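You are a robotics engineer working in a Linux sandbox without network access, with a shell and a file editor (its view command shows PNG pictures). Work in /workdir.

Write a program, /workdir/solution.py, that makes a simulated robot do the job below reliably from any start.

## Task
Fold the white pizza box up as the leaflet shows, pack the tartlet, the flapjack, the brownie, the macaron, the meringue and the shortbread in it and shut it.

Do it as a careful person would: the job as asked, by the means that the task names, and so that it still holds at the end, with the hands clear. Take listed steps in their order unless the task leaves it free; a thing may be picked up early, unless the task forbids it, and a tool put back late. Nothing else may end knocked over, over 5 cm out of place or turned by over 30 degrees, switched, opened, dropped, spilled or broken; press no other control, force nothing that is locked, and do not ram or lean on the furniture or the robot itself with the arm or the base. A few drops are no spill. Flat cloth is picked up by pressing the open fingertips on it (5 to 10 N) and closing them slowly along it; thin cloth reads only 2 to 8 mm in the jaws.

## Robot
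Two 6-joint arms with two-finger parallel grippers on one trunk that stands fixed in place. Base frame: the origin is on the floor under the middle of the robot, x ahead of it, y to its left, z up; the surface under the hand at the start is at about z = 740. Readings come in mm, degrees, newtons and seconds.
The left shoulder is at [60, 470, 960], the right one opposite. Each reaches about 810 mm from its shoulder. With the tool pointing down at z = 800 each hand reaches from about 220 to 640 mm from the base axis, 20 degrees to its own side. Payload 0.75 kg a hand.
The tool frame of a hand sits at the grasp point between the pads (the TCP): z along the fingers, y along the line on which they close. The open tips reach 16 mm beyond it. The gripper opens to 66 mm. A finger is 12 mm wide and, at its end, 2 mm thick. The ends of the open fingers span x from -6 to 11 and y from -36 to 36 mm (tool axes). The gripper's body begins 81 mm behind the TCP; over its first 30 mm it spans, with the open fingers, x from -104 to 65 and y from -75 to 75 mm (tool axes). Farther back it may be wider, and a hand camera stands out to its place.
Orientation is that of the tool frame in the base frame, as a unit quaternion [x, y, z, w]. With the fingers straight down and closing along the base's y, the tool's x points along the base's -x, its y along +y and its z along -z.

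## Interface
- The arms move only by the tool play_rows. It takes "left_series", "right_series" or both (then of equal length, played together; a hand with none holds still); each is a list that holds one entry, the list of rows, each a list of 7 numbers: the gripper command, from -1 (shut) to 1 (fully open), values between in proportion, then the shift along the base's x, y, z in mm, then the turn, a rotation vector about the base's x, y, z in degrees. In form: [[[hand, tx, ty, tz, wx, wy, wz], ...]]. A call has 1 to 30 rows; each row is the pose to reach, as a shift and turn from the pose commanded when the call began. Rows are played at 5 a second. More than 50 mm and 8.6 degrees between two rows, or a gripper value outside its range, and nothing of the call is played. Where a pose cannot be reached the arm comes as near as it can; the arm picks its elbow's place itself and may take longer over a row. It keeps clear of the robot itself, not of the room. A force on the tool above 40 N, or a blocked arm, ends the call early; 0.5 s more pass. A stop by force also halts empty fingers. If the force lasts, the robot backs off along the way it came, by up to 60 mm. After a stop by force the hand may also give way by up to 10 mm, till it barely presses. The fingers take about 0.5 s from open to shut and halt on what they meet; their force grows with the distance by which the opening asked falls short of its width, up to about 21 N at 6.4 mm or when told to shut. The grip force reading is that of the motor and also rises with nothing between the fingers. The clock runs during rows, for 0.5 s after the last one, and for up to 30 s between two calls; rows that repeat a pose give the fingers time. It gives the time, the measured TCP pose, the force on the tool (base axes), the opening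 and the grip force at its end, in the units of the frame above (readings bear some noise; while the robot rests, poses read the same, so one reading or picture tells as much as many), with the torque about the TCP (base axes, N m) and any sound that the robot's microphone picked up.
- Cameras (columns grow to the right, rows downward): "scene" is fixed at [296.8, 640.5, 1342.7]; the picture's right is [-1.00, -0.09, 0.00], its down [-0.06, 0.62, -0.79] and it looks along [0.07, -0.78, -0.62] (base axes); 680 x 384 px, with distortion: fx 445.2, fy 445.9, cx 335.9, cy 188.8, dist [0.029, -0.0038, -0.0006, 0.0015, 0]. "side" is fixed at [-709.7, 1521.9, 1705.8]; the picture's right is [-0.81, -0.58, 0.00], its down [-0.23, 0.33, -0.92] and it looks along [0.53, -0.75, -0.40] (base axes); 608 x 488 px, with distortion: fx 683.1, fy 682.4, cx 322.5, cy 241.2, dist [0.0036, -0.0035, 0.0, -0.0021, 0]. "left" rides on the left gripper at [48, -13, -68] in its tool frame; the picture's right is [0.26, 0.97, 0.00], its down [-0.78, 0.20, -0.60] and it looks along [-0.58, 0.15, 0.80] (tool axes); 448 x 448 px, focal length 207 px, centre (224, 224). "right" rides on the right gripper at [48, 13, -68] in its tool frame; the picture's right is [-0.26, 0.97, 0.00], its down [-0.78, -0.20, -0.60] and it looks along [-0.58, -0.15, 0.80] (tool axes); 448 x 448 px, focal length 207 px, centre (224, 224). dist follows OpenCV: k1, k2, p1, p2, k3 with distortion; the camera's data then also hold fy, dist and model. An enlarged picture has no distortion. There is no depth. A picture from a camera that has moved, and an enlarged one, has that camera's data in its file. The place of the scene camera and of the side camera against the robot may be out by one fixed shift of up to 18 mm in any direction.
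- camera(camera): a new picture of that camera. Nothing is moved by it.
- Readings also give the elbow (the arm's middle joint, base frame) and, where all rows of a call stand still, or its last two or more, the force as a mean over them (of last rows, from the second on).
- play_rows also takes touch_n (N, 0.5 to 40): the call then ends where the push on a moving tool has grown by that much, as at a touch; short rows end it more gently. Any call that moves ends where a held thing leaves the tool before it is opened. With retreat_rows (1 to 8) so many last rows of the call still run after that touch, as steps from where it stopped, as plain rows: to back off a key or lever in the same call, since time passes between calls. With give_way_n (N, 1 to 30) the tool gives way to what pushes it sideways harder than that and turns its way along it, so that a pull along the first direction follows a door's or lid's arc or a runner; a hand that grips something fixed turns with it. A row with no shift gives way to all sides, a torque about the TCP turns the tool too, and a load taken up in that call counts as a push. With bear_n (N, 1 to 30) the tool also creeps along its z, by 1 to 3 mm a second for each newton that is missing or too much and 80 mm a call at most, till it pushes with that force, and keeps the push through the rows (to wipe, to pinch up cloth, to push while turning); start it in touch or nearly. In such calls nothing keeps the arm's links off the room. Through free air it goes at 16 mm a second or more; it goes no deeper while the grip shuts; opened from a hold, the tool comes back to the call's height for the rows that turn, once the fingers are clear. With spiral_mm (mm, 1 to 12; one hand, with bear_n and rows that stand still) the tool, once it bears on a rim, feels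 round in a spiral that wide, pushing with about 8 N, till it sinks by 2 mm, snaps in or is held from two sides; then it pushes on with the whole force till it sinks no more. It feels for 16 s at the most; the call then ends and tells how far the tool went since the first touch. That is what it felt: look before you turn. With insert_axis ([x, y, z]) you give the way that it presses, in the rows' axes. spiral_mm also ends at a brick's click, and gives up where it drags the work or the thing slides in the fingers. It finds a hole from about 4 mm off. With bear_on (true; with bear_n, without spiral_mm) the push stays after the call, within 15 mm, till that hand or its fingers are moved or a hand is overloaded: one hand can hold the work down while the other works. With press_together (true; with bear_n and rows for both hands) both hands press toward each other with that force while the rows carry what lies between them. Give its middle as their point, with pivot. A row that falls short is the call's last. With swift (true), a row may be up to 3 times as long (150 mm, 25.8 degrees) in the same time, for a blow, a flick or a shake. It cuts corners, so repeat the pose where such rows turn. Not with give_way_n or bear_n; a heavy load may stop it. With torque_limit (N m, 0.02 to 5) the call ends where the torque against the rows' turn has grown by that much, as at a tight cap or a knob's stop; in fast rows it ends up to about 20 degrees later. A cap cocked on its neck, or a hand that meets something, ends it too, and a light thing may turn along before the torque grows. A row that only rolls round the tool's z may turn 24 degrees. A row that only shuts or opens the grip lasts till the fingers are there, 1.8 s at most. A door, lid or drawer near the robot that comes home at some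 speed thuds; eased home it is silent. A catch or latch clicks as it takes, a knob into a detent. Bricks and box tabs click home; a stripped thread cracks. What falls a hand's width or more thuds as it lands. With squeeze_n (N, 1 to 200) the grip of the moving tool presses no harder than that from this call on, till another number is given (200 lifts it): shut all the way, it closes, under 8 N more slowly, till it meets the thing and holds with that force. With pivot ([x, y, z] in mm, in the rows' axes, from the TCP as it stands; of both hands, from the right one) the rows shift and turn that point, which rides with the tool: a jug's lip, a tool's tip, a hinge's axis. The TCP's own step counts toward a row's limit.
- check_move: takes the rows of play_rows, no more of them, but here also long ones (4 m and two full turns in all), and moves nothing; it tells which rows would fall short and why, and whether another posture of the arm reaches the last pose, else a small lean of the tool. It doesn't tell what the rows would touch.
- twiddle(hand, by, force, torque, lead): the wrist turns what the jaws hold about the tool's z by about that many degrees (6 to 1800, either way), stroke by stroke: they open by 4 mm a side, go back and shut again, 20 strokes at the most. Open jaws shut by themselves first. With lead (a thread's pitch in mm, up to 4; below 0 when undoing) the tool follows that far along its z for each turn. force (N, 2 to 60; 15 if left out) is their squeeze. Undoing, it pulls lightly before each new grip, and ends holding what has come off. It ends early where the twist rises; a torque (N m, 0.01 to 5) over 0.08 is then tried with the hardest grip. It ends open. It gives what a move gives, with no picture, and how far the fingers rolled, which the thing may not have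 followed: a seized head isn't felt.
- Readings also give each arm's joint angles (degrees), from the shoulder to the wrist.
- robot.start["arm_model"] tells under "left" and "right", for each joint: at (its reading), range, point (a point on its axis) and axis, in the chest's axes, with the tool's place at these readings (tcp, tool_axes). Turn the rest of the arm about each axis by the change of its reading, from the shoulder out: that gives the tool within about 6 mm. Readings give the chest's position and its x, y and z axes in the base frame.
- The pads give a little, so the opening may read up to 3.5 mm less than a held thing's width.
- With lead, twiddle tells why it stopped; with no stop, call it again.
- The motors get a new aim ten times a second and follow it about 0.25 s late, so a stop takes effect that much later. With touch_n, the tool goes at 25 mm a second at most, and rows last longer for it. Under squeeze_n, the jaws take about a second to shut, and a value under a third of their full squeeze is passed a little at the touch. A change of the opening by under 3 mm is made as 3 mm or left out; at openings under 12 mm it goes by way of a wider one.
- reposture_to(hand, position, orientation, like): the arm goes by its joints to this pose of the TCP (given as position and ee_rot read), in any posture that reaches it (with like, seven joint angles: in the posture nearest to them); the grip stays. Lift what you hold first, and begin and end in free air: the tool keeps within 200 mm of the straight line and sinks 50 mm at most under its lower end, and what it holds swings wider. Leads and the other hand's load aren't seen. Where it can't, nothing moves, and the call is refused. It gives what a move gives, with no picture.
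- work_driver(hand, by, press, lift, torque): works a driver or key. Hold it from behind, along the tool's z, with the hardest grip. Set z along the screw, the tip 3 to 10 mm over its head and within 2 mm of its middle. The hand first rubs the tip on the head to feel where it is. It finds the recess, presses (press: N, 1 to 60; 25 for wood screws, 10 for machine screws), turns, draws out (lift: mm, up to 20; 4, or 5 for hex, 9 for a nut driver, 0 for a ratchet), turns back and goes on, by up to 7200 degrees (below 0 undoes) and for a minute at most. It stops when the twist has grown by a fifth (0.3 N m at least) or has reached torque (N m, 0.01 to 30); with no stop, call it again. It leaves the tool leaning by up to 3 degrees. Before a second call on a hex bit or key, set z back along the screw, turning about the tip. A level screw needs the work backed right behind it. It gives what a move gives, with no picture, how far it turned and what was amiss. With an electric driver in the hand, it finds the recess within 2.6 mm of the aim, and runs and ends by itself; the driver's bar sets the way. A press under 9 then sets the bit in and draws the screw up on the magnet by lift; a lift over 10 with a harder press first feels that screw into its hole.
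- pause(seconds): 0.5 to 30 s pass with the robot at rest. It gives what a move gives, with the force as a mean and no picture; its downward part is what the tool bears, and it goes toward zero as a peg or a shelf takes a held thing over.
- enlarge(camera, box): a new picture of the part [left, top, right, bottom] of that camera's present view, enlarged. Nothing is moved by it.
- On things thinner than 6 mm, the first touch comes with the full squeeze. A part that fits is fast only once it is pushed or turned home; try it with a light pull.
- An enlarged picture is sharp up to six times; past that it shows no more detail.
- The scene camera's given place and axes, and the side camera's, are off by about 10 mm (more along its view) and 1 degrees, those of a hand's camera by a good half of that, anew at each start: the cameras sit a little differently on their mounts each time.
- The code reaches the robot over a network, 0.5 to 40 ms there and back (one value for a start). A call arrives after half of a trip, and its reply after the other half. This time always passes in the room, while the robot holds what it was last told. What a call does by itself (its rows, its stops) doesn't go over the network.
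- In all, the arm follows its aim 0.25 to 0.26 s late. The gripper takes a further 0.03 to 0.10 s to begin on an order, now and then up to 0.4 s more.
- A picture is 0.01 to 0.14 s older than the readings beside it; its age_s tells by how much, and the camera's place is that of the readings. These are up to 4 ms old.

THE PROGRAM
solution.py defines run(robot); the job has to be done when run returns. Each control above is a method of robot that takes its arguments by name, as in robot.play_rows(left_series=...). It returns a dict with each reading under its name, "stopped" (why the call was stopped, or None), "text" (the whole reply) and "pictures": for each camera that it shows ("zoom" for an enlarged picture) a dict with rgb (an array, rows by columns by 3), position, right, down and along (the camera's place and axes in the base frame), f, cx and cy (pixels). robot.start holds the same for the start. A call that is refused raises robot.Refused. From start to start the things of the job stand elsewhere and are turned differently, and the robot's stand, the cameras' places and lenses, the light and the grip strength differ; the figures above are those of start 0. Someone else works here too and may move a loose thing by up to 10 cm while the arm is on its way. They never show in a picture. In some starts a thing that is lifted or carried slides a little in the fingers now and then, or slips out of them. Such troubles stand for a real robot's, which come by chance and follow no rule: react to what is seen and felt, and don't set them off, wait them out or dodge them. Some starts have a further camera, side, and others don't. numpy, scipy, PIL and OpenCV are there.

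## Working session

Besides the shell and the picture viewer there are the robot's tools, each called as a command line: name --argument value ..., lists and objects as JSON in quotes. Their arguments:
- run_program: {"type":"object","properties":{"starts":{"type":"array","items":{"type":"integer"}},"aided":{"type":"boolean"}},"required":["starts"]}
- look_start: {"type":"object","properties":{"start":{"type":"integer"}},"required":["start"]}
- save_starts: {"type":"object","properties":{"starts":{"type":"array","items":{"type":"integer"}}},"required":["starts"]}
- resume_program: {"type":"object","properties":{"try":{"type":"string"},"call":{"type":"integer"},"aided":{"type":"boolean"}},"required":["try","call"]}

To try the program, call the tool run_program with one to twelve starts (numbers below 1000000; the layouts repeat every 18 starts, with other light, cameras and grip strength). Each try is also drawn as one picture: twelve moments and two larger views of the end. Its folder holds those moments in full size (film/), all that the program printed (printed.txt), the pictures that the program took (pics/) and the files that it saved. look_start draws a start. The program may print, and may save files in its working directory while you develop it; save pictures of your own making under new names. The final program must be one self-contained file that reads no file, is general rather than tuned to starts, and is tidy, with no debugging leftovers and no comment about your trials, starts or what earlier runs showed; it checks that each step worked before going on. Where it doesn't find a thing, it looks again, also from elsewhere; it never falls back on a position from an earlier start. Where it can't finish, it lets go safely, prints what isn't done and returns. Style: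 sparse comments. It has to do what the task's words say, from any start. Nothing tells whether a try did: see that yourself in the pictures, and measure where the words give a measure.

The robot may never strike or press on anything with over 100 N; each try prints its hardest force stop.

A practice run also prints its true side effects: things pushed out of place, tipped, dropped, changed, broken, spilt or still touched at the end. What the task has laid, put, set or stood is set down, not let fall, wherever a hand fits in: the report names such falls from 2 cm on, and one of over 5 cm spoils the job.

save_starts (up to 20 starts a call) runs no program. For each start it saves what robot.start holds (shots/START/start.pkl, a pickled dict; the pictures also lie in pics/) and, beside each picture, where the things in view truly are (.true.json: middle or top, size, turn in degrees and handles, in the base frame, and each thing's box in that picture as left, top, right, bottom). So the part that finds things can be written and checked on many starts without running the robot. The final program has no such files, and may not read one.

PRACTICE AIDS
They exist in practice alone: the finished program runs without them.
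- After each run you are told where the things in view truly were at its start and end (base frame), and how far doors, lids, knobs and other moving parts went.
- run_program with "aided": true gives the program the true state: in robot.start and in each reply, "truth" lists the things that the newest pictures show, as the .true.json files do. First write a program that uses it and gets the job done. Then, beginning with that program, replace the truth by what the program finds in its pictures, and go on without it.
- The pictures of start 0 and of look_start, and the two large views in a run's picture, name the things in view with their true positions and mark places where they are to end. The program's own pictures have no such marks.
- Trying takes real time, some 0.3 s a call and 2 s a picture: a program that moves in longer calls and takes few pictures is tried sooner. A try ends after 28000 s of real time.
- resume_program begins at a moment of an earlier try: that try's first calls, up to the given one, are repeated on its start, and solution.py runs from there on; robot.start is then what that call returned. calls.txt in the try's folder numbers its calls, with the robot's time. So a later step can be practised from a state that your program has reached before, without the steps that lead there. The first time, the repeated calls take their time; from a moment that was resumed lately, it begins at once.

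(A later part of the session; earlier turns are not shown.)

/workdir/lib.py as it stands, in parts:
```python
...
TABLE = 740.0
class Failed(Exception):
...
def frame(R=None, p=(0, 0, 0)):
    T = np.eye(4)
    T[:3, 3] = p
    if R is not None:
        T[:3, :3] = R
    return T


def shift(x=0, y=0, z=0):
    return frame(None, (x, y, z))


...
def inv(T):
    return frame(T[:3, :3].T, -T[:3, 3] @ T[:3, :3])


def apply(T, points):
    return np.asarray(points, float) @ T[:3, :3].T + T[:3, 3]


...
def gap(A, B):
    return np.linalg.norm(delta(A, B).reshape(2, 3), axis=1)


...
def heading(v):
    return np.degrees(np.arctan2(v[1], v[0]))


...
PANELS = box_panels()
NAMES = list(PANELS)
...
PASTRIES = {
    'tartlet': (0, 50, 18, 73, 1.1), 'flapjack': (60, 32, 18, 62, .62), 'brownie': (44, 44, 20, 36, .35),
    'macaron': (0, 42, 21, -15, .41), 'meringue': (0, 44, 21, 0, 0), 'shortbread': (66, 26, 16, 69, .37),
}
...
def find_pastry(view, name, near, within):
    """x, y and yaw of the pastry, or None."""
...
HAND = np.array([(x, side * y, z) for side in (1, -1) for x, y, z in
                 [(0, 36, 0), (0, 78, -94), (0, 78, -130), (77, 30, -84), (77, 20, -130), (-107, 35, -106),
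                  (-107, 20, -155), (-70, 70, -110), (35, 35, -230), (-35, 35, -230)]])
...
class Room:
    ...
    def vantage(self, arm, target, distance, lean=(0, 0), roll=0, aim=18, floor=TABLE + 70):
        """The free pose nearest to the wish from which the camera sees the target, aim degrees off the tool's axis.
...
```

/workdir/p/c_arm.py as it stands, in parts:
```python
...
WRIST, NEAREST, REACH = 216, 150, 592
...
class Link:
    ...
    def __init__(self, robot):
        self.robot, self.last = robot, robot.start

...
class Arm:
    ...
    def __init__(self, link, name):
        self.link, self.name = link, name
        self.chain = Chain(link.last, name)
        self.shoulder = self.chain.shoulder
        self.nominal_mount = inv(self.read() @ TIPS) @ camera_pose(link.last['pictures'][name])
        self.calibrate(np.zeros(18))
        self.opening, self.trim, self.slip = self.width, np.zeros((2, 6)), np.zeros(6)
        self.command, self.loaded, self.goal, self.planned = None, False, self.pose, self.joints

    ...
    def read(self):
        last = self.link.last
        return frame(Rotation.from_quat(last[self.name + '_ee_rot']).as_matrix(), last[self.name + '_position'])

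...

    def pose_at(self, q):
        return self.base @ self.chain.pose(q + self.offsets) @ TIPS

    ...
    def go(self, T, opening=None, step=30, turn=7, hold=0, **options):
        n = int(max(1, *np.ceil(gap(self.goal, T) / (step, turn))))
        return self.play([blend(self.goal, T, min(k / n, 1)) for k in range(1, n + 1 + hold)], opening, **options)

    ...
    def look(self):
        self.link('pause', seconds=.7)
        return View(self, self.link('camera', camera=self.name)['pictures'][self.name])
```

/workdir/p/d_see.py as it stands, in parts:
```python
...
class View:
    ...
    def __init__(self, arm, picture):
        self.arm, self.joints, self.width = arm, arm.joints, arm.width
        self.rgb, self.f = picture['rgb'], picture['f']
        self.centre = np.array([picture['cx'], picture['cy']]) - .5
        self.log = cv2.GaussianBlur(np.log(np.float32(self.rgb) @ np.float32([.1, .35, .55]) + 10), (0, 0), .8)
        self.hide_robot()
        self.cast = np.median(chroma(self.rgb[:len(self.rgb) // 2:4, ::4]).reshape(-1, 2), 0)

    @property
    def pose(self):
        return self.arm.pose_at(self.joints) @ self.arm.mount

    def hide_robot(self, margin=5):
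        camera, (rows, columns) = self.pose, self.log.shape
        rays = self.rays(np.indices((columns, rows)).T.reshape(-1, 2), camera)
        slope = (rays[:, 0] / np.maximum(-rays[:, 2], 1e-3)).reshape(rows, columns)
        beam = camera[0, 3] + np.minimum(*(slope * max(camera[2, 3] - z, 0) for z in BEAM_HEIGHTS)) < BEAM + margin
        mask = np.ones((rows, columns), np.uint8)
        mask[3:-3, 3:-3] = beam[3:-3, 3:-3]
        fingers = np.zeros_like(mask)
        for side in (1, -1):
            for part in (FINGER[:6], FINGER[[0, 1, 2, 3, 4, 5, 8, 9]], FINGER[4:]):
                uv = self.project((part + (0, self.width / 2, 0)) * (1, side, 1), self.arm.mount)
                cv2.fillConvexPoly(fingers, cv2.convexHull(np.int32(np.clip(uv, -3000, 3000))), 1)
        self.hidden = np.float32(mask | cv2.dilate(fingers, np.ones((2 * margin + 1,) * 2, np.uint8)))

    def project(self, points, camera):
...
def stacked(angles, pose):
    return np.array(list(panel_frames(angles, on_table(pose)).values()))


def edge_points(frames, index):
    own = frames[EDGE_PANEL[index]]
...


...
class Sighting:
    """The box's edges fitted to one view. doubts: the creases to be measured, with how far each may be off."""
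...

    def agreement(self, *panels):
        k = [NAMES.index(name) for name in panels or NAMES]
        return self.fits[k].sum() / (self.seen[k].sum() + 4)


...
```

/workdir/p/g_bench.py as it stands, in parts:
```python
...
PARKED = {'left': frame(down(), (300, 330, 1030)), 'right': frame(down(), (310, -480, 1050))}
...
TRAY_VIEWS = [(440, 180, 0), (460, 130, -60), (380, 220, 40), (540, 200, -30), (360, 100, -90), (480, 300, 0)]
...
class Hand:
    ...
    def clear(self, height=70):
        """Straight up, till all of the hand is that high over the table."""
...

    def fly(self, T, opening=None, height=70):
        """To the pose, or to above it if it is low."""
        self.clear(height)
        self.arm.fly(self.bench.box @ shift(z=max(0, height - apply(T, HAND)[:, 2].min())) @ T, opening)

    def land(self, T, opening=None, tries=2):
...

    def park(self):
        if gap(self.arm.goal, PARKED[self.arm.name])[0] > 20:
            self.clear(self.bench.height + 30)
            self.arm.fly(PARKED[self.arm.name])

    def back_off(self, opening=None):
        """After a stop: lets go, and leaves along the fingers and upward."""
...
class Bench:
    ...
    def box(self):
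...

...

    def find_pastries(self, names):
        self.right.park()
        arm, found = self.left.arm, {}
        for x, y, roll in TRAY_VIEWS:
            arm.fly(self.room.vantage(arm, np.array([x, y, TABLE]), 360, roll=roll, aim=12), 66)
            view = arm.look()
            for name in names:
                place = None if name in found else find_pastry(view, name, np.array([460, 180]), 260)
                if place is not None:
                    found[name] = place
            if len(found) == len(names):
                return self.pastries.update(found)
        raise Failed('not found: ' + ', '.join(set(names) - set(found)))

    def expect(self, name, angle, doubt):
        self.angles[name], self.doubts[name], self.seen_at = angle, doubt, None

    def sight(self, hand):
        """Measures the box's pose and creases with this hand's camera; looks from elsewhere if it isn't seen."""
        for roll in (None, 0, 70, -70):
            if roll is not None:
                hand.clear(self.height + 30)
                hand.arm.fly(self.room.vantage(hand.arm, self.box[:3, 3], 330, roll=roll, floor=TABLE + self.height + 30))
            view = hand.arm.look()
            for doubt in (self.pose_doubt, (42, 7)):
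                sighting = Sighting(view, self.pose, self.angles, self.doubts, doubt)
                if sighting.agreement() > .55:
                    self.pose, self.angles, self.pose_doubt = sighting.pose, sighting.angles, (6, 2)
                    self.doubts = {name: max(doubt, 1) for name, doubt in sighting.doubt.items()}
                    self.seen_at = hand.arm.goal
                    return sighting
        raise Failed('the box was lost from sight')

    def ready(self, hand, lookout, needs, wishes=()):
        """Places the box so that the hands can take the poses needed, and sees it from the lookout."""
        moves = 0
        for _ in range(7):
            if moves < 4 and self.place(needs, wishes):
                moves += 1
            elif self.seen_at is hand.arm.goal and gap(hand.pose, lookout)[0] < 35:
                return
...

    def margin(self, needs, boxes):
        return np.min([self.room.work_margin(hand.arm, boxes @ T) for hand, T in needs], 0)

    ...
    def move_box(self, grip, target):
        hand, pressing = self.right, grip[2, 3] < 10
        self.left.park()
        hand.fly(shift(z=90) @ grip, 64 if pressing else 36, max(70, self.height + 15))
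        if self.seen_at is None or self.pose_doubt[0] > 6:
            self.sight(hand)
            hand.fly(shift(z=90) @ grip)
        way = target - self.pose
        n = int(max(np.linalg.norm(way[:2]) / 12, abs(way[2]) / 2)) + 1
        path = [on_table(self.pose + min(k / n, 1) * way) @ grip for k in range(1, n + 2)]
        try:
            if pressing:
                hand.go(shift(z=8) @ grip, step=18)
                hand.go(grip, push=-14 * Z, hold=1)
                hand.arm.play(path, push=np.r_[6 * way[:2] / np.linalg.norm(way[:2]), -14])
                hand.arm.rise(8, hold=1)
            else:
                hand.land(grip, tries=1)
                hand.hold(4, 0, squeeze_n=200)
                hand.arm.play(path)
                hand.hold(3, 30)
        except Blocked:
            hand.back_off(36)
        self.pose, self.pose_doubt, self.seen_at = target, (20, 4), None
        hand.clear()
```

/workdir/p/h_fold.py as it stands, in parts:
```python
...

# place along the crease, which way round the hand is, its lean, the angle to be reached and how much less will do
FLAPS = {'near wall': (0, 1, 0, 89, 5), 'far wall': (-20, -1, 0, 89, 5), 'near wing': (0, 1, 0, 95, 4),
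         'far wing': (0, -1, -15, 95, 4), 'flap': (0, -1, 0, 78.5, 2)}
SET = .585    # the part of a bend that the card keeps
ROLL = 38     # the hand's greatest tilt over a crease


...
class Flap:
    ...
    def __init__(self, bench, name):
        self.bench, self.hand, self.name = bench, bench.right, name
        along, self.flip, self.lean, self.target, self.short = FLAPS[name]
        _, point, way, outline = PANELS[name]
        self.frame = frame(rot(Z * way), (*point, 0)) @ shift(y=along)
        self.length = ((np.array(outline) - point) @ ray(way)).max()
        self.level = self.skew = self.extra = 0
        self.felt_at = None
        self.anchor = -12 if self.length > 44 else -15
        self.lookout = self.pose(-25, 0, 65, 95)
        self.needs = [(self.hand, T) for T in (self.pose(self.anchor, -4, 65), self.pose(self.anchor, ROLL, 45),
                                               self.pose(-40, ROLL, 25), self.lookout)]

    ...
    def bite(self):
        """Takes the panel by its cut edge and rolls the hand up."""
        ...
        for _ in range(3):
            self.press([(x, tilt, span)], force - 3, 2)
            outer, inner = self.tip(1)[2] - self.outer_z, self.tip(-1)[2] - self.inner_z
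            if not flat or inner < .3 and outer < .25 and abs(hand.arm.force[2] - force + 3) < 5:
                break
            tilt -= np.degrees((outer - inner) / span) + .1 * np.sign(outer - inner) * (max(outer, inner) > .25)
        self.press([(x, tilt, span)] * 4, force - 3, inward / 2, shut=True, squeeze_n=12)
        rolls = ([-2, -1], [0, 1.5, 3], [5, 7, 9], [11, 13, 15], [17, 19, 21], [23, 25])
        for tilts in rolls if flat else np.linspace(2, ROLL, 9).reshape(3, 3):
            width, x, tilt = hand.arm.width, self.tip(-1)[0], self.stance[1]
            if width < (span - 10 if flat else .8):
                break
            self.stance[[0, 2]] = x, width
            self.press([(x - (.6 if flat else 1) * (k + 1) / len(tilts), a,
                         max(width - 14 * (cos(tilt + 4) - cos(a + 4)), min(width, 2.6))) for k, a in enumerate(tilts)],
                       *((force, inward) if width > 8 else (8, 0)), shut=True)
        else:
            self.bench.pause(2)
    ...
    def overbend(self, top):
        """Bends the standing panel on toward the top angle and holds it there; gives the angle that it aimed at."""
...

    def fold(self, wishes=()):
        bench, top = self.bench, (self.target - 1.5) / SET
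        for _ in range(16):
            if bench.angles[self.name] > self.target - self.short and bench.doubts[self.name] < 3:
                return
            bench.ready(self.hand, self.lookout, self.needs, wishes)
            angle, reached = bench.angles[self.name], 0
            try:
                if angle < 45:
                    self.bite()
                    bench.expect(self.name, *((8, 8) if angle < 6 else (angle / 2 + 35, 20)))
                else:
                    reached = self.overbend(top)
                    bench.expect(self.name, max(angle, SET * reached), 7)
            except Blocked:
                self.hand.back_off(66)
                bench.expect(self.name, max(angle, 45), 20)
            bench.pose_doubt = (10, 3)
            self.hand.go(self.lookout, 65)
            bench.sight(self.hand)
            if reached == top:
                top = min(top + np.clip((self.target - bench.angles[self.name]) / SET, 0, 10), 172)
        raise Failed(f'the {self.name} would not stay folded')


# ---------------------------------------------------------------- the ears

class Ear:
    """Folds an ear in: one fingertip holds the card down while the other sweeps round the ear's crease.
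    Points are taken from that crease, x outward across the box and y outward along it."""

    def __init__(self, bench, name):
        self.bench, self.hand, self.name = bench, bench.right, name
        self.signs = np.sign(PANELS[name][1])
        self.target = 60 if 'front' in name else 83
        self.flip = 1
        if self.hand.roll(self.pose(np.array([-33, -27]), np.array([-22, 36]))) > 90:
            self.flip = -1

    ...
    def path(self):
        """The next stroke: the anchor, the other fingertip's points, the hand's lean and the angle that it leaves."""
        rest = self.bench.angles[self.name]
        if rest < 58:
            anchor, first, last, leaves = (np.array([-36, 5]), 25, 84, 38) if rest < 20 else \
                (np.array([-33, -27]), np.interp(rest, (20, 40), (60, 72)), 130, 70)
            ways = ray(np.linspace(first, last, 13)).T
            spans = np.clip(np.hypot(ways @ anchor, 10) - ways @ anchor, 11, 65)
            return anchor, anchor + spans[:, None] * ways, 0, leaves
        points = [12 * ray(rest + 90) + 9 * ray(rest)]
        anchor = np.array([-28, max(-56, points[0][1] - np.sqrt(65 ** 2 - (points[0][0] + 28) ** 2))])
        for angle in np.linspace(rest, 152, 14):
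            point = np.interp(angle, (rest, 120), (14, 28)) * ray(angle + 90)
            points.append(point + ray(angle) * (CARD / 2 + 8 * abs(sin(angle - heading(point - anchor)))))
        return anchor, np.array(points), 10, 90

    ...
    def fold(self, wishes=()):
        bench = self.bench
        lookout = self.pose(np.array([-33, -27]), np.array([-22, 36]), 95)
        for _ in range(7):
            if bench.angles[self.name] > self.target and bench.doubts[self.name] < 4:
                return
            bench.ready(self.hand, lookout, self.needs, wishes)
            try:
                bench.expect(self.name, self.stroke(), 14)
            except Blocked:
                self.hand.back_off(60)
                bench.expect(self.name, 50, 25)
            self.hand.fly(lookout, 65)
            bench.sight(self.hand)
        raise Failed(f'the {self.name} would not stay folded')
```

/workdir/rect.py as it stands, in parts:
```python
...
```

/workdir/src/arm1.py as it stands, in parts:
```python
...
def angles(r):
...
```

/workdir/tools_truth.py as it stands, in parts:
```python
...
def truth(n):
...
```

View /workdir/v/lay.png

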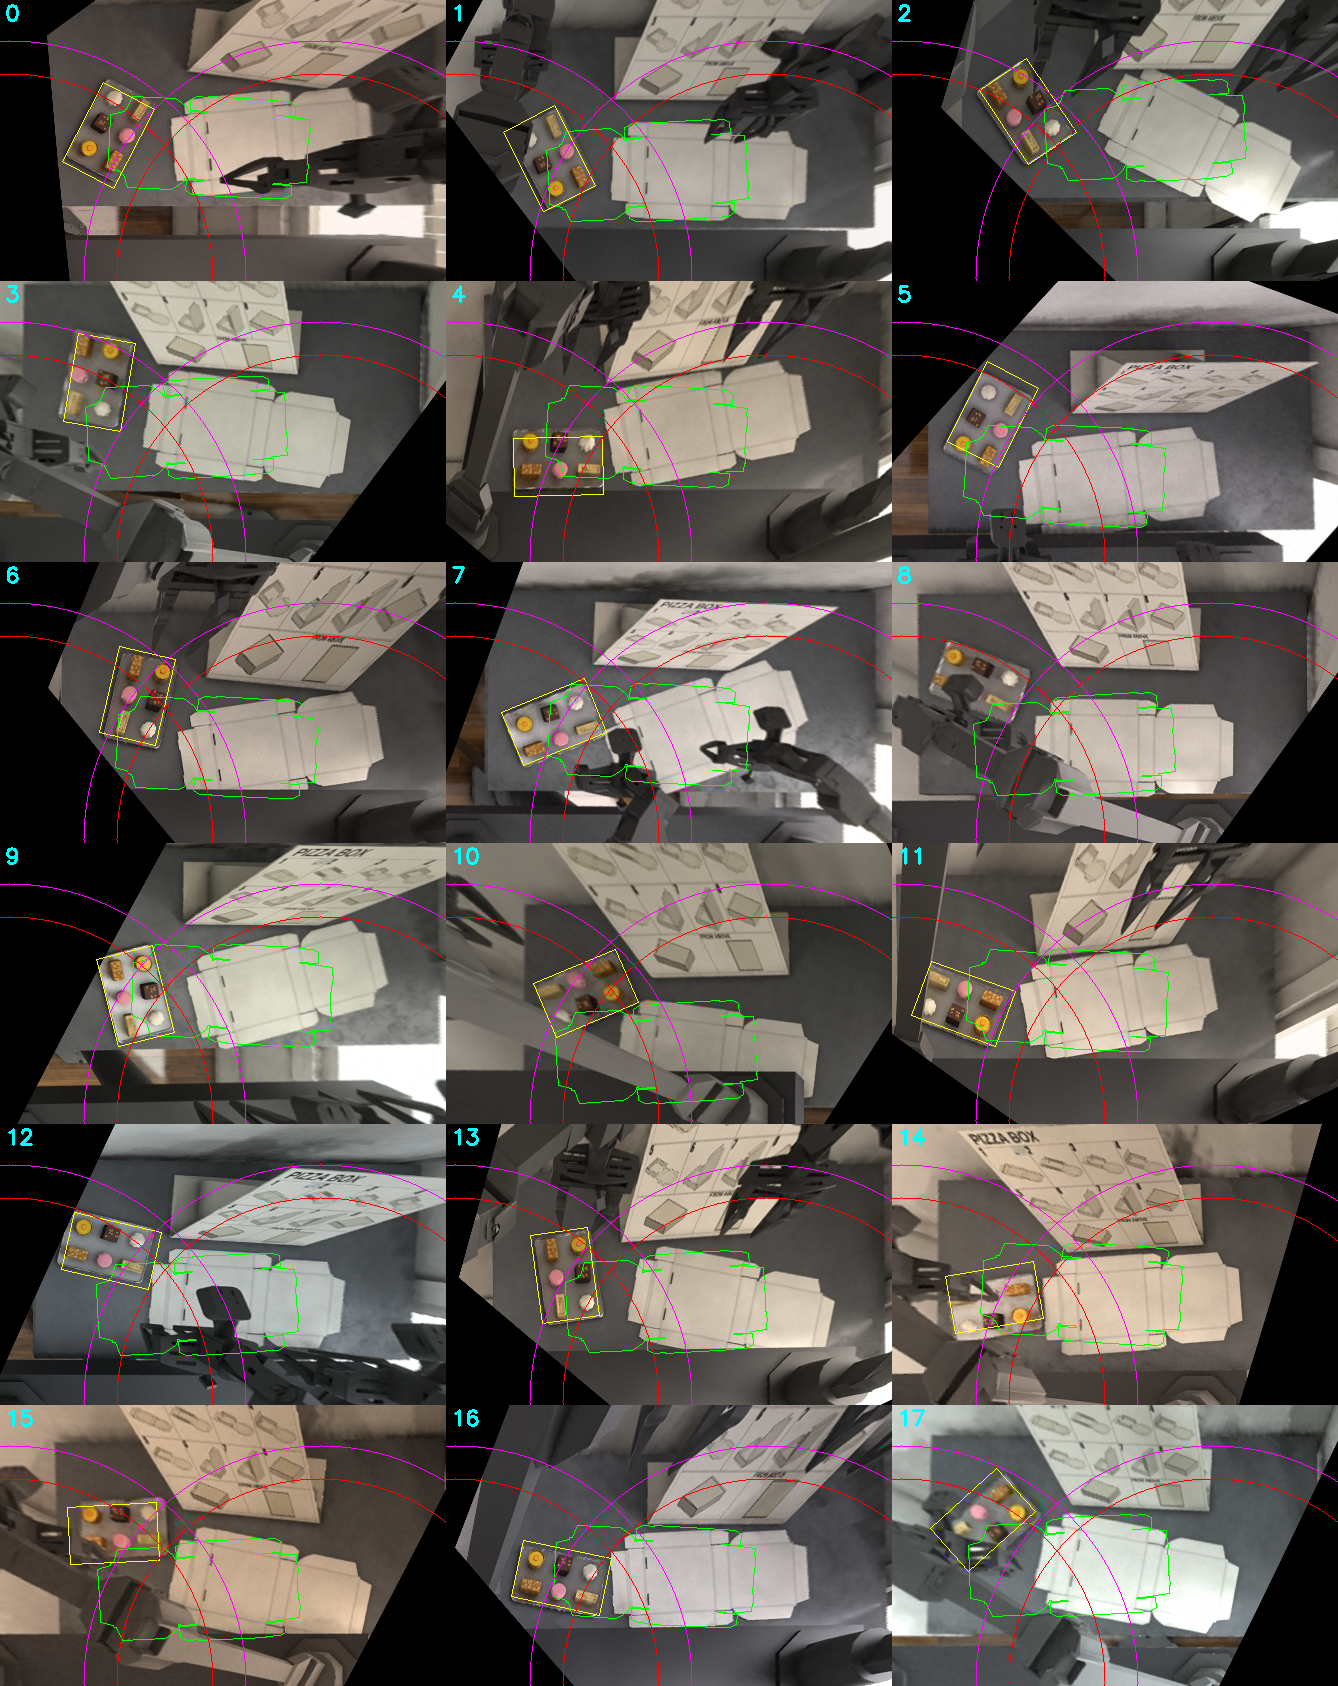

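```bash
cd /workdir; cat off.py tools_truth.py lay.py | head -120; python3 - <<'E'
from off import *
from tools_truth import truth
for n in range(18):
    T=truth(n)
    s=''
    for k in PASTRIES:
        p=np.array(T[k]['centre'][:2]); dl=np.linalg.norm(p-(60,470)); dr=np.linalg.norm(p-(60,-470))
        s+=' %s %3.0f/%3.0f'%(k[:2],dl,dr)+('(%+3.0f)'%((T[k]['yaw']-heading(p-(60,470))+90)%180-90) if PASTRIES[k][0] else '')
    tr=[v for k,v in T.items() if 'tray' in k][0]
    print(n,np.round(tr['centre'][:2]),round(tr['yaw']),s)
E
```

```text
import pickle,glob,sys,time,types,importlib
import numpy as np, cv2
from PIL import Image
np.set_printoptions(suppress=True,linewidth=200,precision=1)
src=''.join(open(f).read() for f in sorted(glob.glob('/workdir/p/[a-y]_*.py')))
open('/workdir/lib.py','w').write(src)
from lib import *
class FakeRobot:
    def __init__(s,start): s.start=start
def draw(s,scale=1):
    im=s.view.rgb.copy(); im=(255*(im/255.)**.7).astype(np.uint8); im[s.view.hidden>.5,0]+=30
    if scale!=1: im=cv2.resize(im,None,fx=scale,fy=scale,interpolation=cv2.INTER_CUBIC)
    i,uv,n,w=visible_edges(s.view,s.camera,stacked(s.angles,s.pose),NAMES)
    if len(i):
        a,b=s.view.find_edges(uv,n,2)
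        for u,ok in zip(uv,(abs(a)<1.3)&(b>.06)): cv2.circle(im,tuple(((u+.5)*scale).astype(int)),1,(0,200,0) if ok else (255,0,0),-1)
    return im
def sheet(ims,cols,size=None,out='/workdir/v/m.png'):
    if size: ims=[cv2.resize(i,(size,int(size*i.shape[0]/i.shape[1])),interpolation=cv2.INTER_AREA) for i in ims]
    ims=ims+[ims[0]*0]*(-len(ims)%cols)
    Image.fromarray(np.vstack([np.hstack(ims[i:i+cols]) for i in range(0,len(ims),cols)])).save(out)
TP=np.load('/workdir/truepose.npy'); TP[:,2]=np.degrees(TP[:,2])%360
import json,glob
def truth(n):
    d={}
    for f in glob.glob(f'/workdir/shots/{n}/pics/*.true.json'):
        for t in json.load(open(f))['things']:
            d.setdefault(t['name'],t)
    return d
import numpy as np, cv2, pickle,sys
exec(open('src/geo0.py').read())
from rect import top
from tools_truth import truth
tp=np.load('truepose.npy'); print(tp.shape)
ims=[]
s=.33
for n in range(18):
    st=pickle.load(open(f'shots/{n}/start.pkl','rb'))
    im=top(st['pictures']['scene'],741,(50,900),(-850,500),s).copy()
    px=lambda P:np.stack([(500-np.asarray(P)[...,1])*s,(900-np.asarray(P)[...,0])*s],-1).astype(np.int32)
    B=tf(rv([0,0,tp[n][2]]),[*tp[n][:2],740])
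    cv2.polylines(im,[px(app(B,np.c_[OUT,0*OUT[:,0]]))],1,(0,255,0))
    t=truth(n)
    if 'small baking tray' in t:
        k=t['small baking tray']; T=tf(rv([0,0,k['yaw']]),k['centre']); a,b=np.array(k['size'][:2])/2
        cv2.polylines(im,[px(app(T,[[a,b,0],[-a,b,0],[-a,-b,0],[a,-b,0]]))],1,(255,255,0))
    for y in (470,-470):
        for D,c in ((620,(255,0,0)),(720,(255,0,255))): cv2.circle(im,tuple(map(int,px([60,y]))),int(D*s),c)
    cv2.putText(im,str(n),(5,20),0,.7,(0,255,255),2)
    ims.append(im)
M=np.vstack([np.hstack(ims[i:i+3]) for i in range(0,18,3)])
cv2.imwrite('v/lay.png',M[...,::-1]); print(M.shape)
0 [490. 171.] -118  ta 435/810 fl 446/728(+11) br 521/814(+87) ma 530/731 me 607/826 sh 615/746( +6)
1 [419. 187.] -63  ta 389/705 fl 468/654(+75) br 420/772(-32) ma 495/726 me 465/843 sh 533/801(+55)
2 [562.  88.] 124  ta 700/827 fl 626/845(+61) br 670/742(-23) ma 592/762 me 649/658 sh 569/680(+74)
3 [593. 199.] 80  ta 692/866 fl 670/934( +9) br 611/820(-74) ma 586/891 me 532/780 sh 504/855(+11)
4 [338. 160.] -179  ta 389/785 fl 326/754(-48) br 444/707(+40) ma 390/673 me 508/632 sh 462/594(-34)
5 [495. 194.] -117  ta 427/830 fl 437/748(+10) br 512/835(+86) ma 520/753 me 598/848 sh 605/768( +4)
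6 [494.  83.] 77  ta 677/709 fl 642/779(+20) br 602/666(-63) ma 563/740 me 532/632 sh 486/710(+25)
7 [414. 173.] -158  ta 412/821 fl 367/762(-31) br 483/766(+53) ma 445/702 me 557/718 sh 525/650(-24)Traceback (most recent call last):
  File "<stdin>", line 9, in <module>
IndexError: list index out of range
```

```bash
cd /workdir; grep -v '^ *{}$' runs/080_start0/printed.txt | cut -c1-150 | tail -62; grep -v '^ *{}$' runs/075_start0/printed.txt | cut -c1-170 | tail -24
```

```text
    box [383.6 -48.4] 179.2 4
#933 l top [   4 -105   49] e [ 3.7 -2.7 -5.3] 0.8 F [ 2 -2 14] w 0.0 16.5 
#938 r push [  2  75 228] e [ 1.6 -0.6  0.9] 0.1 F [ 3  3 -1] w 0.0 16.6 
#939 r push [ -3  33 165] e [-2.9 -0.   1.9] 0.7 F [2 3 1] w 0.0 16.4 
#940 r push [ 2 55 84] e [ 1.6 -0.6  1.5] 0.4 F [ 0 -1  3] w 0.0 16.5 
    {'lid': 57.4, 'back wall': 90.5}
    box [384.  -48.4] 178.9 3
#942 l up [   1 -101   66] e [ 1.4  1.5 -0.1] 0.3 F [ 0  0 -2] w 0.0 16.0 
#944 r push [-1 48 66] e [-0.7 -0.6 -0.9] 0.3 F [3 4 1] w 0.0 16.0 
    {'lid': 74.8, 'left back ear': 90.1}
    box [384.3 -48.4] 179.2 3
#946 r push [ 0 49 69] e [0.2 0.4 0.3] 0.6 F [ 0  0 -1] w 0.0 16.7 
    {'lid': 72.1}
    box [384.3 -48.4] 179.2 3
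#948 l flap [ -3 -99  72] e [-2.6 -4.4 -3.3] 0.5 F [ 1 -4  1] w 0.0 16.0 
    {'lid flap': 103.4, 'back wall': 89.8}
    box [384.3 -48.4] 179.2 3
#952 l flap [  1 -98  62] e [ 1.  -1.1 -1.5] 0.3 F [-1 -1  2] w 0.0 16.3 
#953 r push [-1 47 69] e [-1.  -0.3  6.4] 0.5 F [ 1  5 12] w 0.0 16.8 
    {'lid flap': 94.2, 'lid': 72.7, 'back wall': 90.6, 'left back ear': 90.8}
    box [384.3 -48.4] 179.2 3
#955 r push [ 0 45 55] e [-0.4 -0.9 -2.3] 0.2 F [-2  0  4] w 0.0 16.2 
    {'lid flap': 92.2, 'lid': 87.3, 'back wall': 90.0, 'left back ear': 89.6}
    box [384.  -48.7] 178.9 3
    box [384.  -48.7] 178.9 3
#958 l flap [  1 -94  64] e [1.2 3.7 2.3] 0.5 F [ 0 -1 -2] w 0.0 16.6 
#959 r push [ 0 47 63] e [-0.1 -0.3 -1.1] 0.2 F [-2 -2 -2] w 0.0 16.7 
    {'lid flap': 91.9, 'lid': 87.8}
    box [384.  -49.1] 178.9 3
#961 r push [-1 50 70] e [-0.7  0.5 -0.6] 0.1 F [-3 -3 -1] w 0.0 16.3 
    box [384.  -49.1] 178.9 3
    box [384.  -49.1] 178.9 3
    box [384.  -49.1] 178.9 3
#966 r press [-1 51 63] e [-0.5  2.5 -3.9] 0.4 F [1 0 0] w 0.0 16.4 
    box [384.  -49.1] 178.9 3
#968 r press [ 1 51 55] e [ 1.   3.5 -7.4] 0.8 F [1 2 1] w 0.0 16.6 
    box [384.  -49.1] 178.9 3
#970 r press [ 1 51 54] e [ 1.   3.8 -7. ] 0.8 F [2 2 5] w 0.0 17.1 
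    {'lid': 88.5, 'back wall': 90.1, 'lid flap': 91.4, 'left back ear': 89.8}
    box [384.  -49.1] 178.9 3
    {'lid': 89.1, 'back wall': 90.5, 'lid flap': 91.1, 'right back ear': 103.3, 'left back ear': 90.1}
    box [384.  -48.7] 178.9 3
    {'lid': 89.3, 'lid flap': 90.8, 'back wall': 90.2, 'right back ear': 102.9, 'left back ear': 89.7}
    box [384.  -48.7] 178.9 3
    box [384.  -48.7] 178.9 3
    box [384.  -48.7] 178.9 3
    box [384.  -48.7] 178.9 3
    box [424.1 -78. ] 175.0 5
#771 r over [  3 341  17] e [ 2.6  0.3 -0.8] 0.4 F [ 4  0 22] w 51.5 0.0 
    {'lid flap': 92.2}
#773 r over [  2 337  18] e [ 2.3  1.  -0.1] 0.2 F [ 4  2 24] w 45.4 0.1 
    {'lid flap': 104.7}
#775 r over [  2 333  14] e [ 2.4  0.8 -0.9] 0.4 F [ 2  1 20] w 33.9 0.1 
    {'lid flap': 120.6}
#777 r over [  2 330  12] e [ 2.2  1.  -0.9] 0.3 F [ 3  2 23] w 26.2 0.0 
    {'lid flap': 135.3}
    {'lid flap': 78.9}
    box [424. -78.] 175.2 3
#787 l hold [12 -4  1] e [ 2.  -3.5 -4. ] 0.8 F [ 6 -9 24] w 0.0 14.7 
#791 r pinch [  1 361  22] e [ 0.8 -0.5  0.6] 0.3 F [-3  1  0] w 2.2 10.5 
#792 r lift [  0 233 222] e [-0.2  0.8 -1.3] 0.3 F [ 3  3 -2] w 2.2 11.4 
#794 r back [  0 302 166] e [-0.3  0.7 -0.9] 0.3 F [-3 -1  0] w 2.2 11.3 
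    {'back wall': 10.8, 'lid flap': 78.2}
#799 r low [  2 399   7] e [ 2.  -0.6  0.7] 0.6 F [4 0 5] w 0.0 15.5 
#800 r under [ -3 339   7] e [-2.9  4.   0.7] 0.7 F [-1  1 -1] w 0.0 16.6 
#801 r push [  3  73 226] e [ 2.5 -0.9 -1. ] 0.3 F [2 3 0] w 0.0 16.3 
#802 r push [ -1  24 209] e [-0.9  3.4  0.3] 0.1 F [ 3  4 -1] w 0.0 16.6 
#804 r back [  1 295 131] e [ 1.3  1.1 -1.7] 0.7 F [0 1 2] w 0.0 16.6 
    {'lid': 11.6}
    box [425.6 -79.3] 175.3 4
roll [np.float64(138.6247750776124), np.float64(-41.37522492238759)]
```

```bash
cd /workdir; cp -r p p_old1; python3 - <<'E'
import re
def sub(f,a,b,n=1):
    s=open(f).read(); assert s.count(a)>=1,(f,a); open(f,'w').write(s.replace(a,b) if n==0 else s.replace(a,b,n))
# arms know each other
sub('p/c_arm.py',"self.robot, self.last = robot, robot.start","self.robot, self.last, self.arms = robot, robot.start, []")
sub('p/c_arm.py',"""        self.link, self.name = link, name
""","""        self.link, self.name = link, name
        link.arms.append(self)
""")
sub('p/c_arm.py',"""    def pose_at(self, q):
""","""    @property
    def balls(self):
        \"\"\"Balls (centre, radius) that cover the hand and the forearm.\"\"\"
        hand = np.array([(-.08 * h, side * (self.width / 2 + 1 + .2 * h), -h, 7 + .3 * h)
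                         for side in (1, -1) for h in (3, 12, 24, 38, 56, 78)]
                        + [(0, 42, -110, 45), (0, -42, -110, 45), (50, 0, -100, 42), (-62, 0, -128, 58), (0, 0, -165, 55)])
        forearm = np.linspace(apply(self.pose, (0, 0, -WRIST)), self.link.last[self.name + '_elbow'], 6)
        return np.r_[np.c_[apply(self.pose, hand[:, :3]), hand[:, 3]], np.c_[forearm, np.full(6, 55)]]

    def pose_at(self, q):
""")
sub('p/d_see.py',"""        self.rgb, self.f = picture['rgb'], picture['f']
""","""        self.balls = [ball for other in arm.link.arms if other is not arm for ball in other.balls]
        self.rgb, self.f = picture['rgb'], picture['f']
""")
sub('p/d_see.py',"""        fingers = np.zeros_like(mask)
""","""        rays = np.float32(rays / np.linalg.norm(rays, axis=1)[:, None]).reshape(rows, columns, 3)
        for *centre, radius in self.balls:
            way = centre - camera[:3, 3]
            mask |= rays @ np.float32(way) > np.sqrt(max(way @ way - radius ** 2, 1))
        fingers = np.zeros_like(mask)
""")
sub('p/d_see.py',"""    def agreement(self, *panels):
        k = [NAMES.index(name) for name in panels or NAMES]
        return self.fits[k].sum() / (self.seen[k].sum() + 4)
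""","""    def agreement(self):
        return self.fits.sum() / (self.seen.sum() + 4)

    def score(self):
        return 2 * self.fits.sum() - self.seen.sum()
""")
g='p/g_bench.py'
sub(g,"""    def fly(self, T, opening=None, height=70):
        \"\"\"To the pose, or to above it if it is low.\"\"\"
        self.clear(height)
        self.arm.fly(self.bench.box @ shift(z=max(0, height - apply(T, HAND)[:, 2].min())) @ T, opening)
""","""    def headroom(self, T):
        \"\"\"How high the hand has to be on its way to the pose to pass over the box.\"\"\"
        points = edge_points(stacked(self.bench.angles, (0, 0, 0)), slice(None))
        way = np.linspace(apply(self.goal, -50 * Z), apply(T, -50 * Z), 12)
        near = np.linalg.norm((points - way[:, None])[..., :2], axis=-1).min(0) < 130
        return max(70, points[near, 2].max(initial=0) - TABLE + 18)

    def fly(self, T, opening=None):
        \"\"\"To the pose, or to above it if it is low.\"\"\"
        height = self.headroom(T)
        self.clear(height)
        self.arm.fly(self.bench.box @ shift(z=max(0, height - apply(T, HAND)[:, 2].min())) @ T, opening)

    def visit(self, T, opening=None):
        self.fly(T, opening)
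        if gap(self.goal, T)[0] > 5:
            self.go(T)

    def view(self, target, distance, roll=0, aim=18):
        \"\"\"Goes to where the camera sees a point of the base frame.\"\"\"
        self.fly(inv(self.bench.box) @ self.bench.room.vantage(self.arm, np.asarray(target), distance, roll=roll, aim=aim), 66)

    def press(self, T, force, opening=0):
        self.fly(T, opening)
        self.land(shift(z=9) @ T, tries=1)
        self.go(T, push=-force * Z, hold=1)
""")
sub(g,"""        if gap(self.arm.goal, PARKED[self.arm.name])[0] > 20:
            self.clear(self.bench.height + 30)
            self.arm.fly(PARKED[self.arm.name])
""","""        if gap(self.arm.goal, PARKED[self.arm.name])[0] > 20:
            self.fly(inv(self.bench.box) @ PARKED[self.arm.name])
""")
sub(g,"""    @property
    def height(self):
        return edge_points(stacked(self.angles, self.pose), slice(None))[:, 2].max() - TABLE

""","""    def other(self, hand):
        return self.left if hand is self.right else self.right

""")
s=open(g).read()
a=s.index("    def find_pastries"); b=s.index("    def margin(self, needs")
s=s[:a]+'''    def find_pastries(self, names):
        self.right.park()
        found = {}
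        for x, y, roll in TRAY_VIEWS:
            self.left.view((x, y, TABLE), 360, roll, 12)
            view = self.left.arm.look()
            for name in names:
                place = None if name in found else find_pastry(view, name, (460, 180), 260)
                if place is not None:
                    found[name] = place
            if len(found) == len(names):
                return self.pastries.update(found)
        raise Failed('not found: ' + ', '.join(set(names) - set(found)))

    def expect(self, name, angle, doubt):
        self.angles[name], self.doubts[name], self.seen_at = angle, doubt, None

    def glance(self, hand, otherwise=None, enough=.75):
        """Measures the box's pose and creases from where the hand is; tells whether it could.
        otherwise: the angles that are likely if the last move went wrong."""
        view, best = hand.arm.look(), None
        wide = {name: max(doubt, 8) for name, doubt in self.doubts.items()}
        for doubts, pose_doubt in ((self.doubts, self.pose_doubt), (wide, self.pose_doubt), (self.doubts, (42, 7))):
            for change in [{}] + [otherwise] * bool(otherwise):
                sighting = Sighting(view, self.pose, {**self.angles, **change}, doubts, pose_doubt)
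                if best is None or sighting.score() > best.score() + 4:
                    best = sighting
            if best.agreement() > .84:
                break
        if best.agreement() > enough:
            self.pose, self.angles, self.pose_doubt, self.seen_at = best.pose, best.angles, (6, 2), hand.arm.goal
            self.doubts = {name: np.clip(best.doubt[name], 1, doubt) for name, doubt in self.doubts.items()}
        return best.agreement() > enough

    def sight(self, hand, otherwise=None):
        """Like glance, but looks from elsewhere if the box isn't seen."""
        if self.glance(hand, otherwise):
            return
        self.other(hand).park()
        for roll, enough in ((0, .75), (70, .7), (-70, .65), (20, .55)):
            hand.view(self.box[:3, 3], 330, roll)
            if self.glance(hand, otherwise, enough):
                return
        raise Failed('the box was lost from sight')

    def ready(self, hand, lookout, needs, wishes=()):
        """Places the box so that the hands can take the poses needed, and sees it from the lookout."""
        moves = 0
        for _ in range(7):
            if moves < 4 and self.place(needs, wishes):
                moves += 1
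            elif self.seen_at is hand.arm.goal and gap(hand.pose, lookout)[0] < 35:
                return
            self.other(hand).park()
            hand.visit(lookout, 65)
            self.sight(hand)

'''+s[b:]
open(g,'w').write(s)
sub(g,"hand.fly(shift(z=90) @ grip, 64 if pressing else 36, max(70, self.height + 15))","hand.fly(shift(z=90) @ grip, 64 if pressing else 36)")
sub(g,"hand.fly(shift(z=90) @ grip)\n","hand.fly(shift(z=90) @ grip, 64 if pressing else 36)\n")
h='p/h_fold.py'
sub(h,"""# place along the crease, which way round the hand is, its lean, the angle to be reached and how much less will do
FLAPS = {'near wall': (0, 1, 0, 89, 5), 'far wall': (-20, -1, 0, 89, 5), 'near wing': (0, 1, 0, 95, 4),
         'far wing': (0, -1, -15, 95, 4), 'flap': (0, -1, 0, 78.5, 2)}
SET = .585    # the part of a bend that the card keeps
ROLL = 38     # the hand's greatest tilt over a crease
""","""# place along the crease, which way round the hand is, its lean and its greatest tilt
GRIPS = {'near wall': (0, 1, 0, 48), 'far wall': (-20, -1, 0, 48), 'near wing': (0, 1, 0, 48),
         'far wing': (0, -1, -15, 48), 'flap': (0, -1, 0, 38)}
# the angle to be reached and the least that will do, the first overbend and the greatest
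BENDS = {'wall': (88, 83, 158, 164), 'wing': (96, 92, 168, 180), 'flap': (77.5, 74.5, 128, 150)}
SET = .585    # the part of a bend that the card keeps
ROLL = 38     # the tilt of the hand that a crease needs
""")
sub(h,"""        along, self.flip, self.lean, self.target, self.short = FLAPS[name]
""","""        along, self.flip, self.lean, self.roll = GRIPS[name]
""")
sub(h,"self.lookout = self.pose(-25, 0, 65, 95)","self.lookout = self.pose(-25, 0, 65, 150)")
sub(h,"""        for tilts in rolls if flat else np.linspace(2, ROLL, 9).reshape(3, 3):
""","""        roll = self.roll
        while roll > ROLL and self.bench.margin([(hand, self.pose(x, roll, 20))], self.bench.box) < 0:
            roll -= 2
        for tilts in rolls if flat else np.linspace(2, roll, 12).reshape(4, 3):
""")
s=open(h).read()
a=s.index("    def fold(self, wishes=()):\n        bench, top"); b=s.index("# ---------------------------------------------------------------- the ears")
s=s[:a]+'''    def fold(self, wishes=()):
        bench, name, overbends = self.bench, self.name, 0
        target, least, top, greatest = BENDS[name.split()[-1]]
        for _ in range(16):
            if bench.angles[name] > least - 3 * (overbends > 2) and bench.doubts[name] < 3:
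                return
            bench.ready(self.hand, self.lookout, self.needs, wishes)
            angle, reached = bench.angles[name], 0
            try:
                if angle < 45:
                    self.bite()
                    bench.expect(name, *((8, 8) if angle < 6 else (angle / 2 + 35, 20)))
                elif angle < least:
                    reached, overbends = self.overbend(top), overbends + 1
                    bench.expect(name, max(angle, SET * reached - 4), 7)
                    for ear in NAMES:
                        if PANELS[ear][0] == name:
                            bench.expect(ear, min(bench.angles[ear], -5), 8)
            except Blocked:
                self.hand.back_off(66)
                bench.expect(name, max(angle, 45), 20)
            bench.pose_doubt = (10, 3)
            self.hand.go(self.lookout, 65)
            bench.sight(self.hand)
            if reached == top:
                top = min(top + np.clip((target - bench.angles[name]) / SET, 0, 7), greatest)
        raise Failed(f'the {name} would not stay folded')


'''+s[b:]
open(h,'w').write(s)
sub(h,"""        self.target = 60 if 'front' in name else 83
""","")
sub(h,"(np.array([-36, 5]), 25, 84, 38) if rest < 20","(np.array([-36, 5]), np.interp(rest, (-40, -8), (8, 25)), 84, 38) if rest < 20")
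sub(h,"""    def fold(self, wishes=()):
        bench = self.bench
        lookout = self.pose(np.array([-33, -27]), np.array([-22, 36]), 95)""","""    def fold(self, target, wishes=()):
        bench = self.bench
        lookout = self.pose(np.array([-33, -27]), np.array([-22, 36]), 120)""")
sub(h,"bench.angles[self.name] > self.target and","bench.angles[self.name] > target and")
sub(h,"self.hand.fly(lookout, 65)\n            bench.sight","self.hand.visit(lookout, 65)\n            bench.sight")
sub(h,"return anchor, np.array(points), 10, 90","return anchor, np.array(points), 10, max(84, rest + 3)")
E
grep -n "height" p/g_bench.py p/h_fold.py; cat rl.py t11.py
```

```text
p/g_bench.py:43:    def clear(self, height=70):
p/g_bench.py:45:        short = TABLE + height - apply(self.arm.goal, HAND)[:, 2].min()
p/g_bench.py:58:        height = self.headroom(T)
p/g_bench.py:59:        self.clear(height)
p/g_bench.py:60:        self.arm.fly(self.bench.box @ shift(z=max(0, height - apply(T, HAND)[:, 2].min())) @ T, opening)
p/h_fold.py:62:        """Finds the table's height and slope for this hand by touching it with each fingertip."""
"""replay helpers for logged runs"""
from off import *
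import os
def loadrun(d):
    d='/workdir/runs/'+d; snaps,looks,calls=pickle.load(open(d+'/log.pkl','rb')); out={}
    files=sorted([f for f in glob.glob(d+'/pics/*.png') if not os.path.basename(f).startswith('000') and f[-8:] in('left.png','ight.png')],key=lambda f:int(os.path.basename(f).split('_')[0]))[-len(looks):]
    for f,(n,name,q,w,truth,things) in zip(files,looks):
        if n-1 not in snaps: continue
        step,_,arms,rest,room,last=pickle.loads(snaps[n-1])
        out[n]=types.SimpleNamespace(n=n,name=name,step=step,arms=arms,rest=rest,room=room,last=last,truth=truth,things=things,dir=d,file=f)
    return out
def mkview(o):
    link=types.SimpleNamespace(last=o.last); a=Arm.__new__(Arm); a.__dict__.update(o.arms[o.name]); a.link=link
    a.chain=Chain.__new__(Chain); a.chain.__dict__.update(o.arms[o.name]['chain'])
    f=o.file; assert f.endswith(o.name+'.png')
    import json; j=json.load(open(f[:-3]+'json'))
    return View(a,dict(rgb=np.array(Image.open(f).convert('RGB')),f=j['f'],cx=j['cx'],cy=j['cy']))
from rl import *
rng=np.random.default_rng(0); bad=[]; errs=[]; ags=[]; t0=time.time()
for d in sys.argv[1:]:
    for n,o in loadrun(d).items():
        if o.step<1 or not o.truth: continue
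        v=mkview(o); tr={**o.rest['angles'],**o.truth}
        ref=Sighting(v,o.rest['pose'],tr,{k:1.5 for k in tr if abs(tr[k])>3},(10,3))
        doubts={k:(x if x>4 else 1.5) for k,x in o.rest['doubts'].items()}
        doubts.update({k:3 for k in tr if 'ear' in k and k not in doubts and tr[k.split()[0]+' wall']>45})
        g={k:a+(rng.normal()*.8*doubts[k] if k in doubts else 0) for k,a in tr.items()}
        s=Sighting(v,ref.pose+rng.normal(size=3)*(5,5,1.5),g,doubts,(8,3)); ags.append(s.agreement())
        for k in doubts:
            if doubts[k]>4:
                e=s.angles[k]-tr[k]; errs.append((e,s.doubt[k]))
                if abs(e)>2.5 or s.doubt[k]>3: print(d,n,k,'%.1f guess %.1f true %.1f ~%.1f ag %.2f'%(s.angles[k],g[k],tr[k],s.doubt[k],s.agreement())); bad.append(s)
        if abs(s.pose-ref.pose).max()>1.5 or s.agreement()<.7: print(d,n,'pose',s.pose-ref.pose,'ag %.2f %.2f'%(s.agreement(),ref.agreement())); bad.append(s)
errs=np.array(errs); print(len(errs),'median',np.median(abs(errs[:,0])),'ag',np.percentile(ags,[0,10,50])*100,'t/look',(time.time()-t0)/len(ags))
if bad: sheet([draw(s,1.5)[:520] for s in bad[:6]],3)
```

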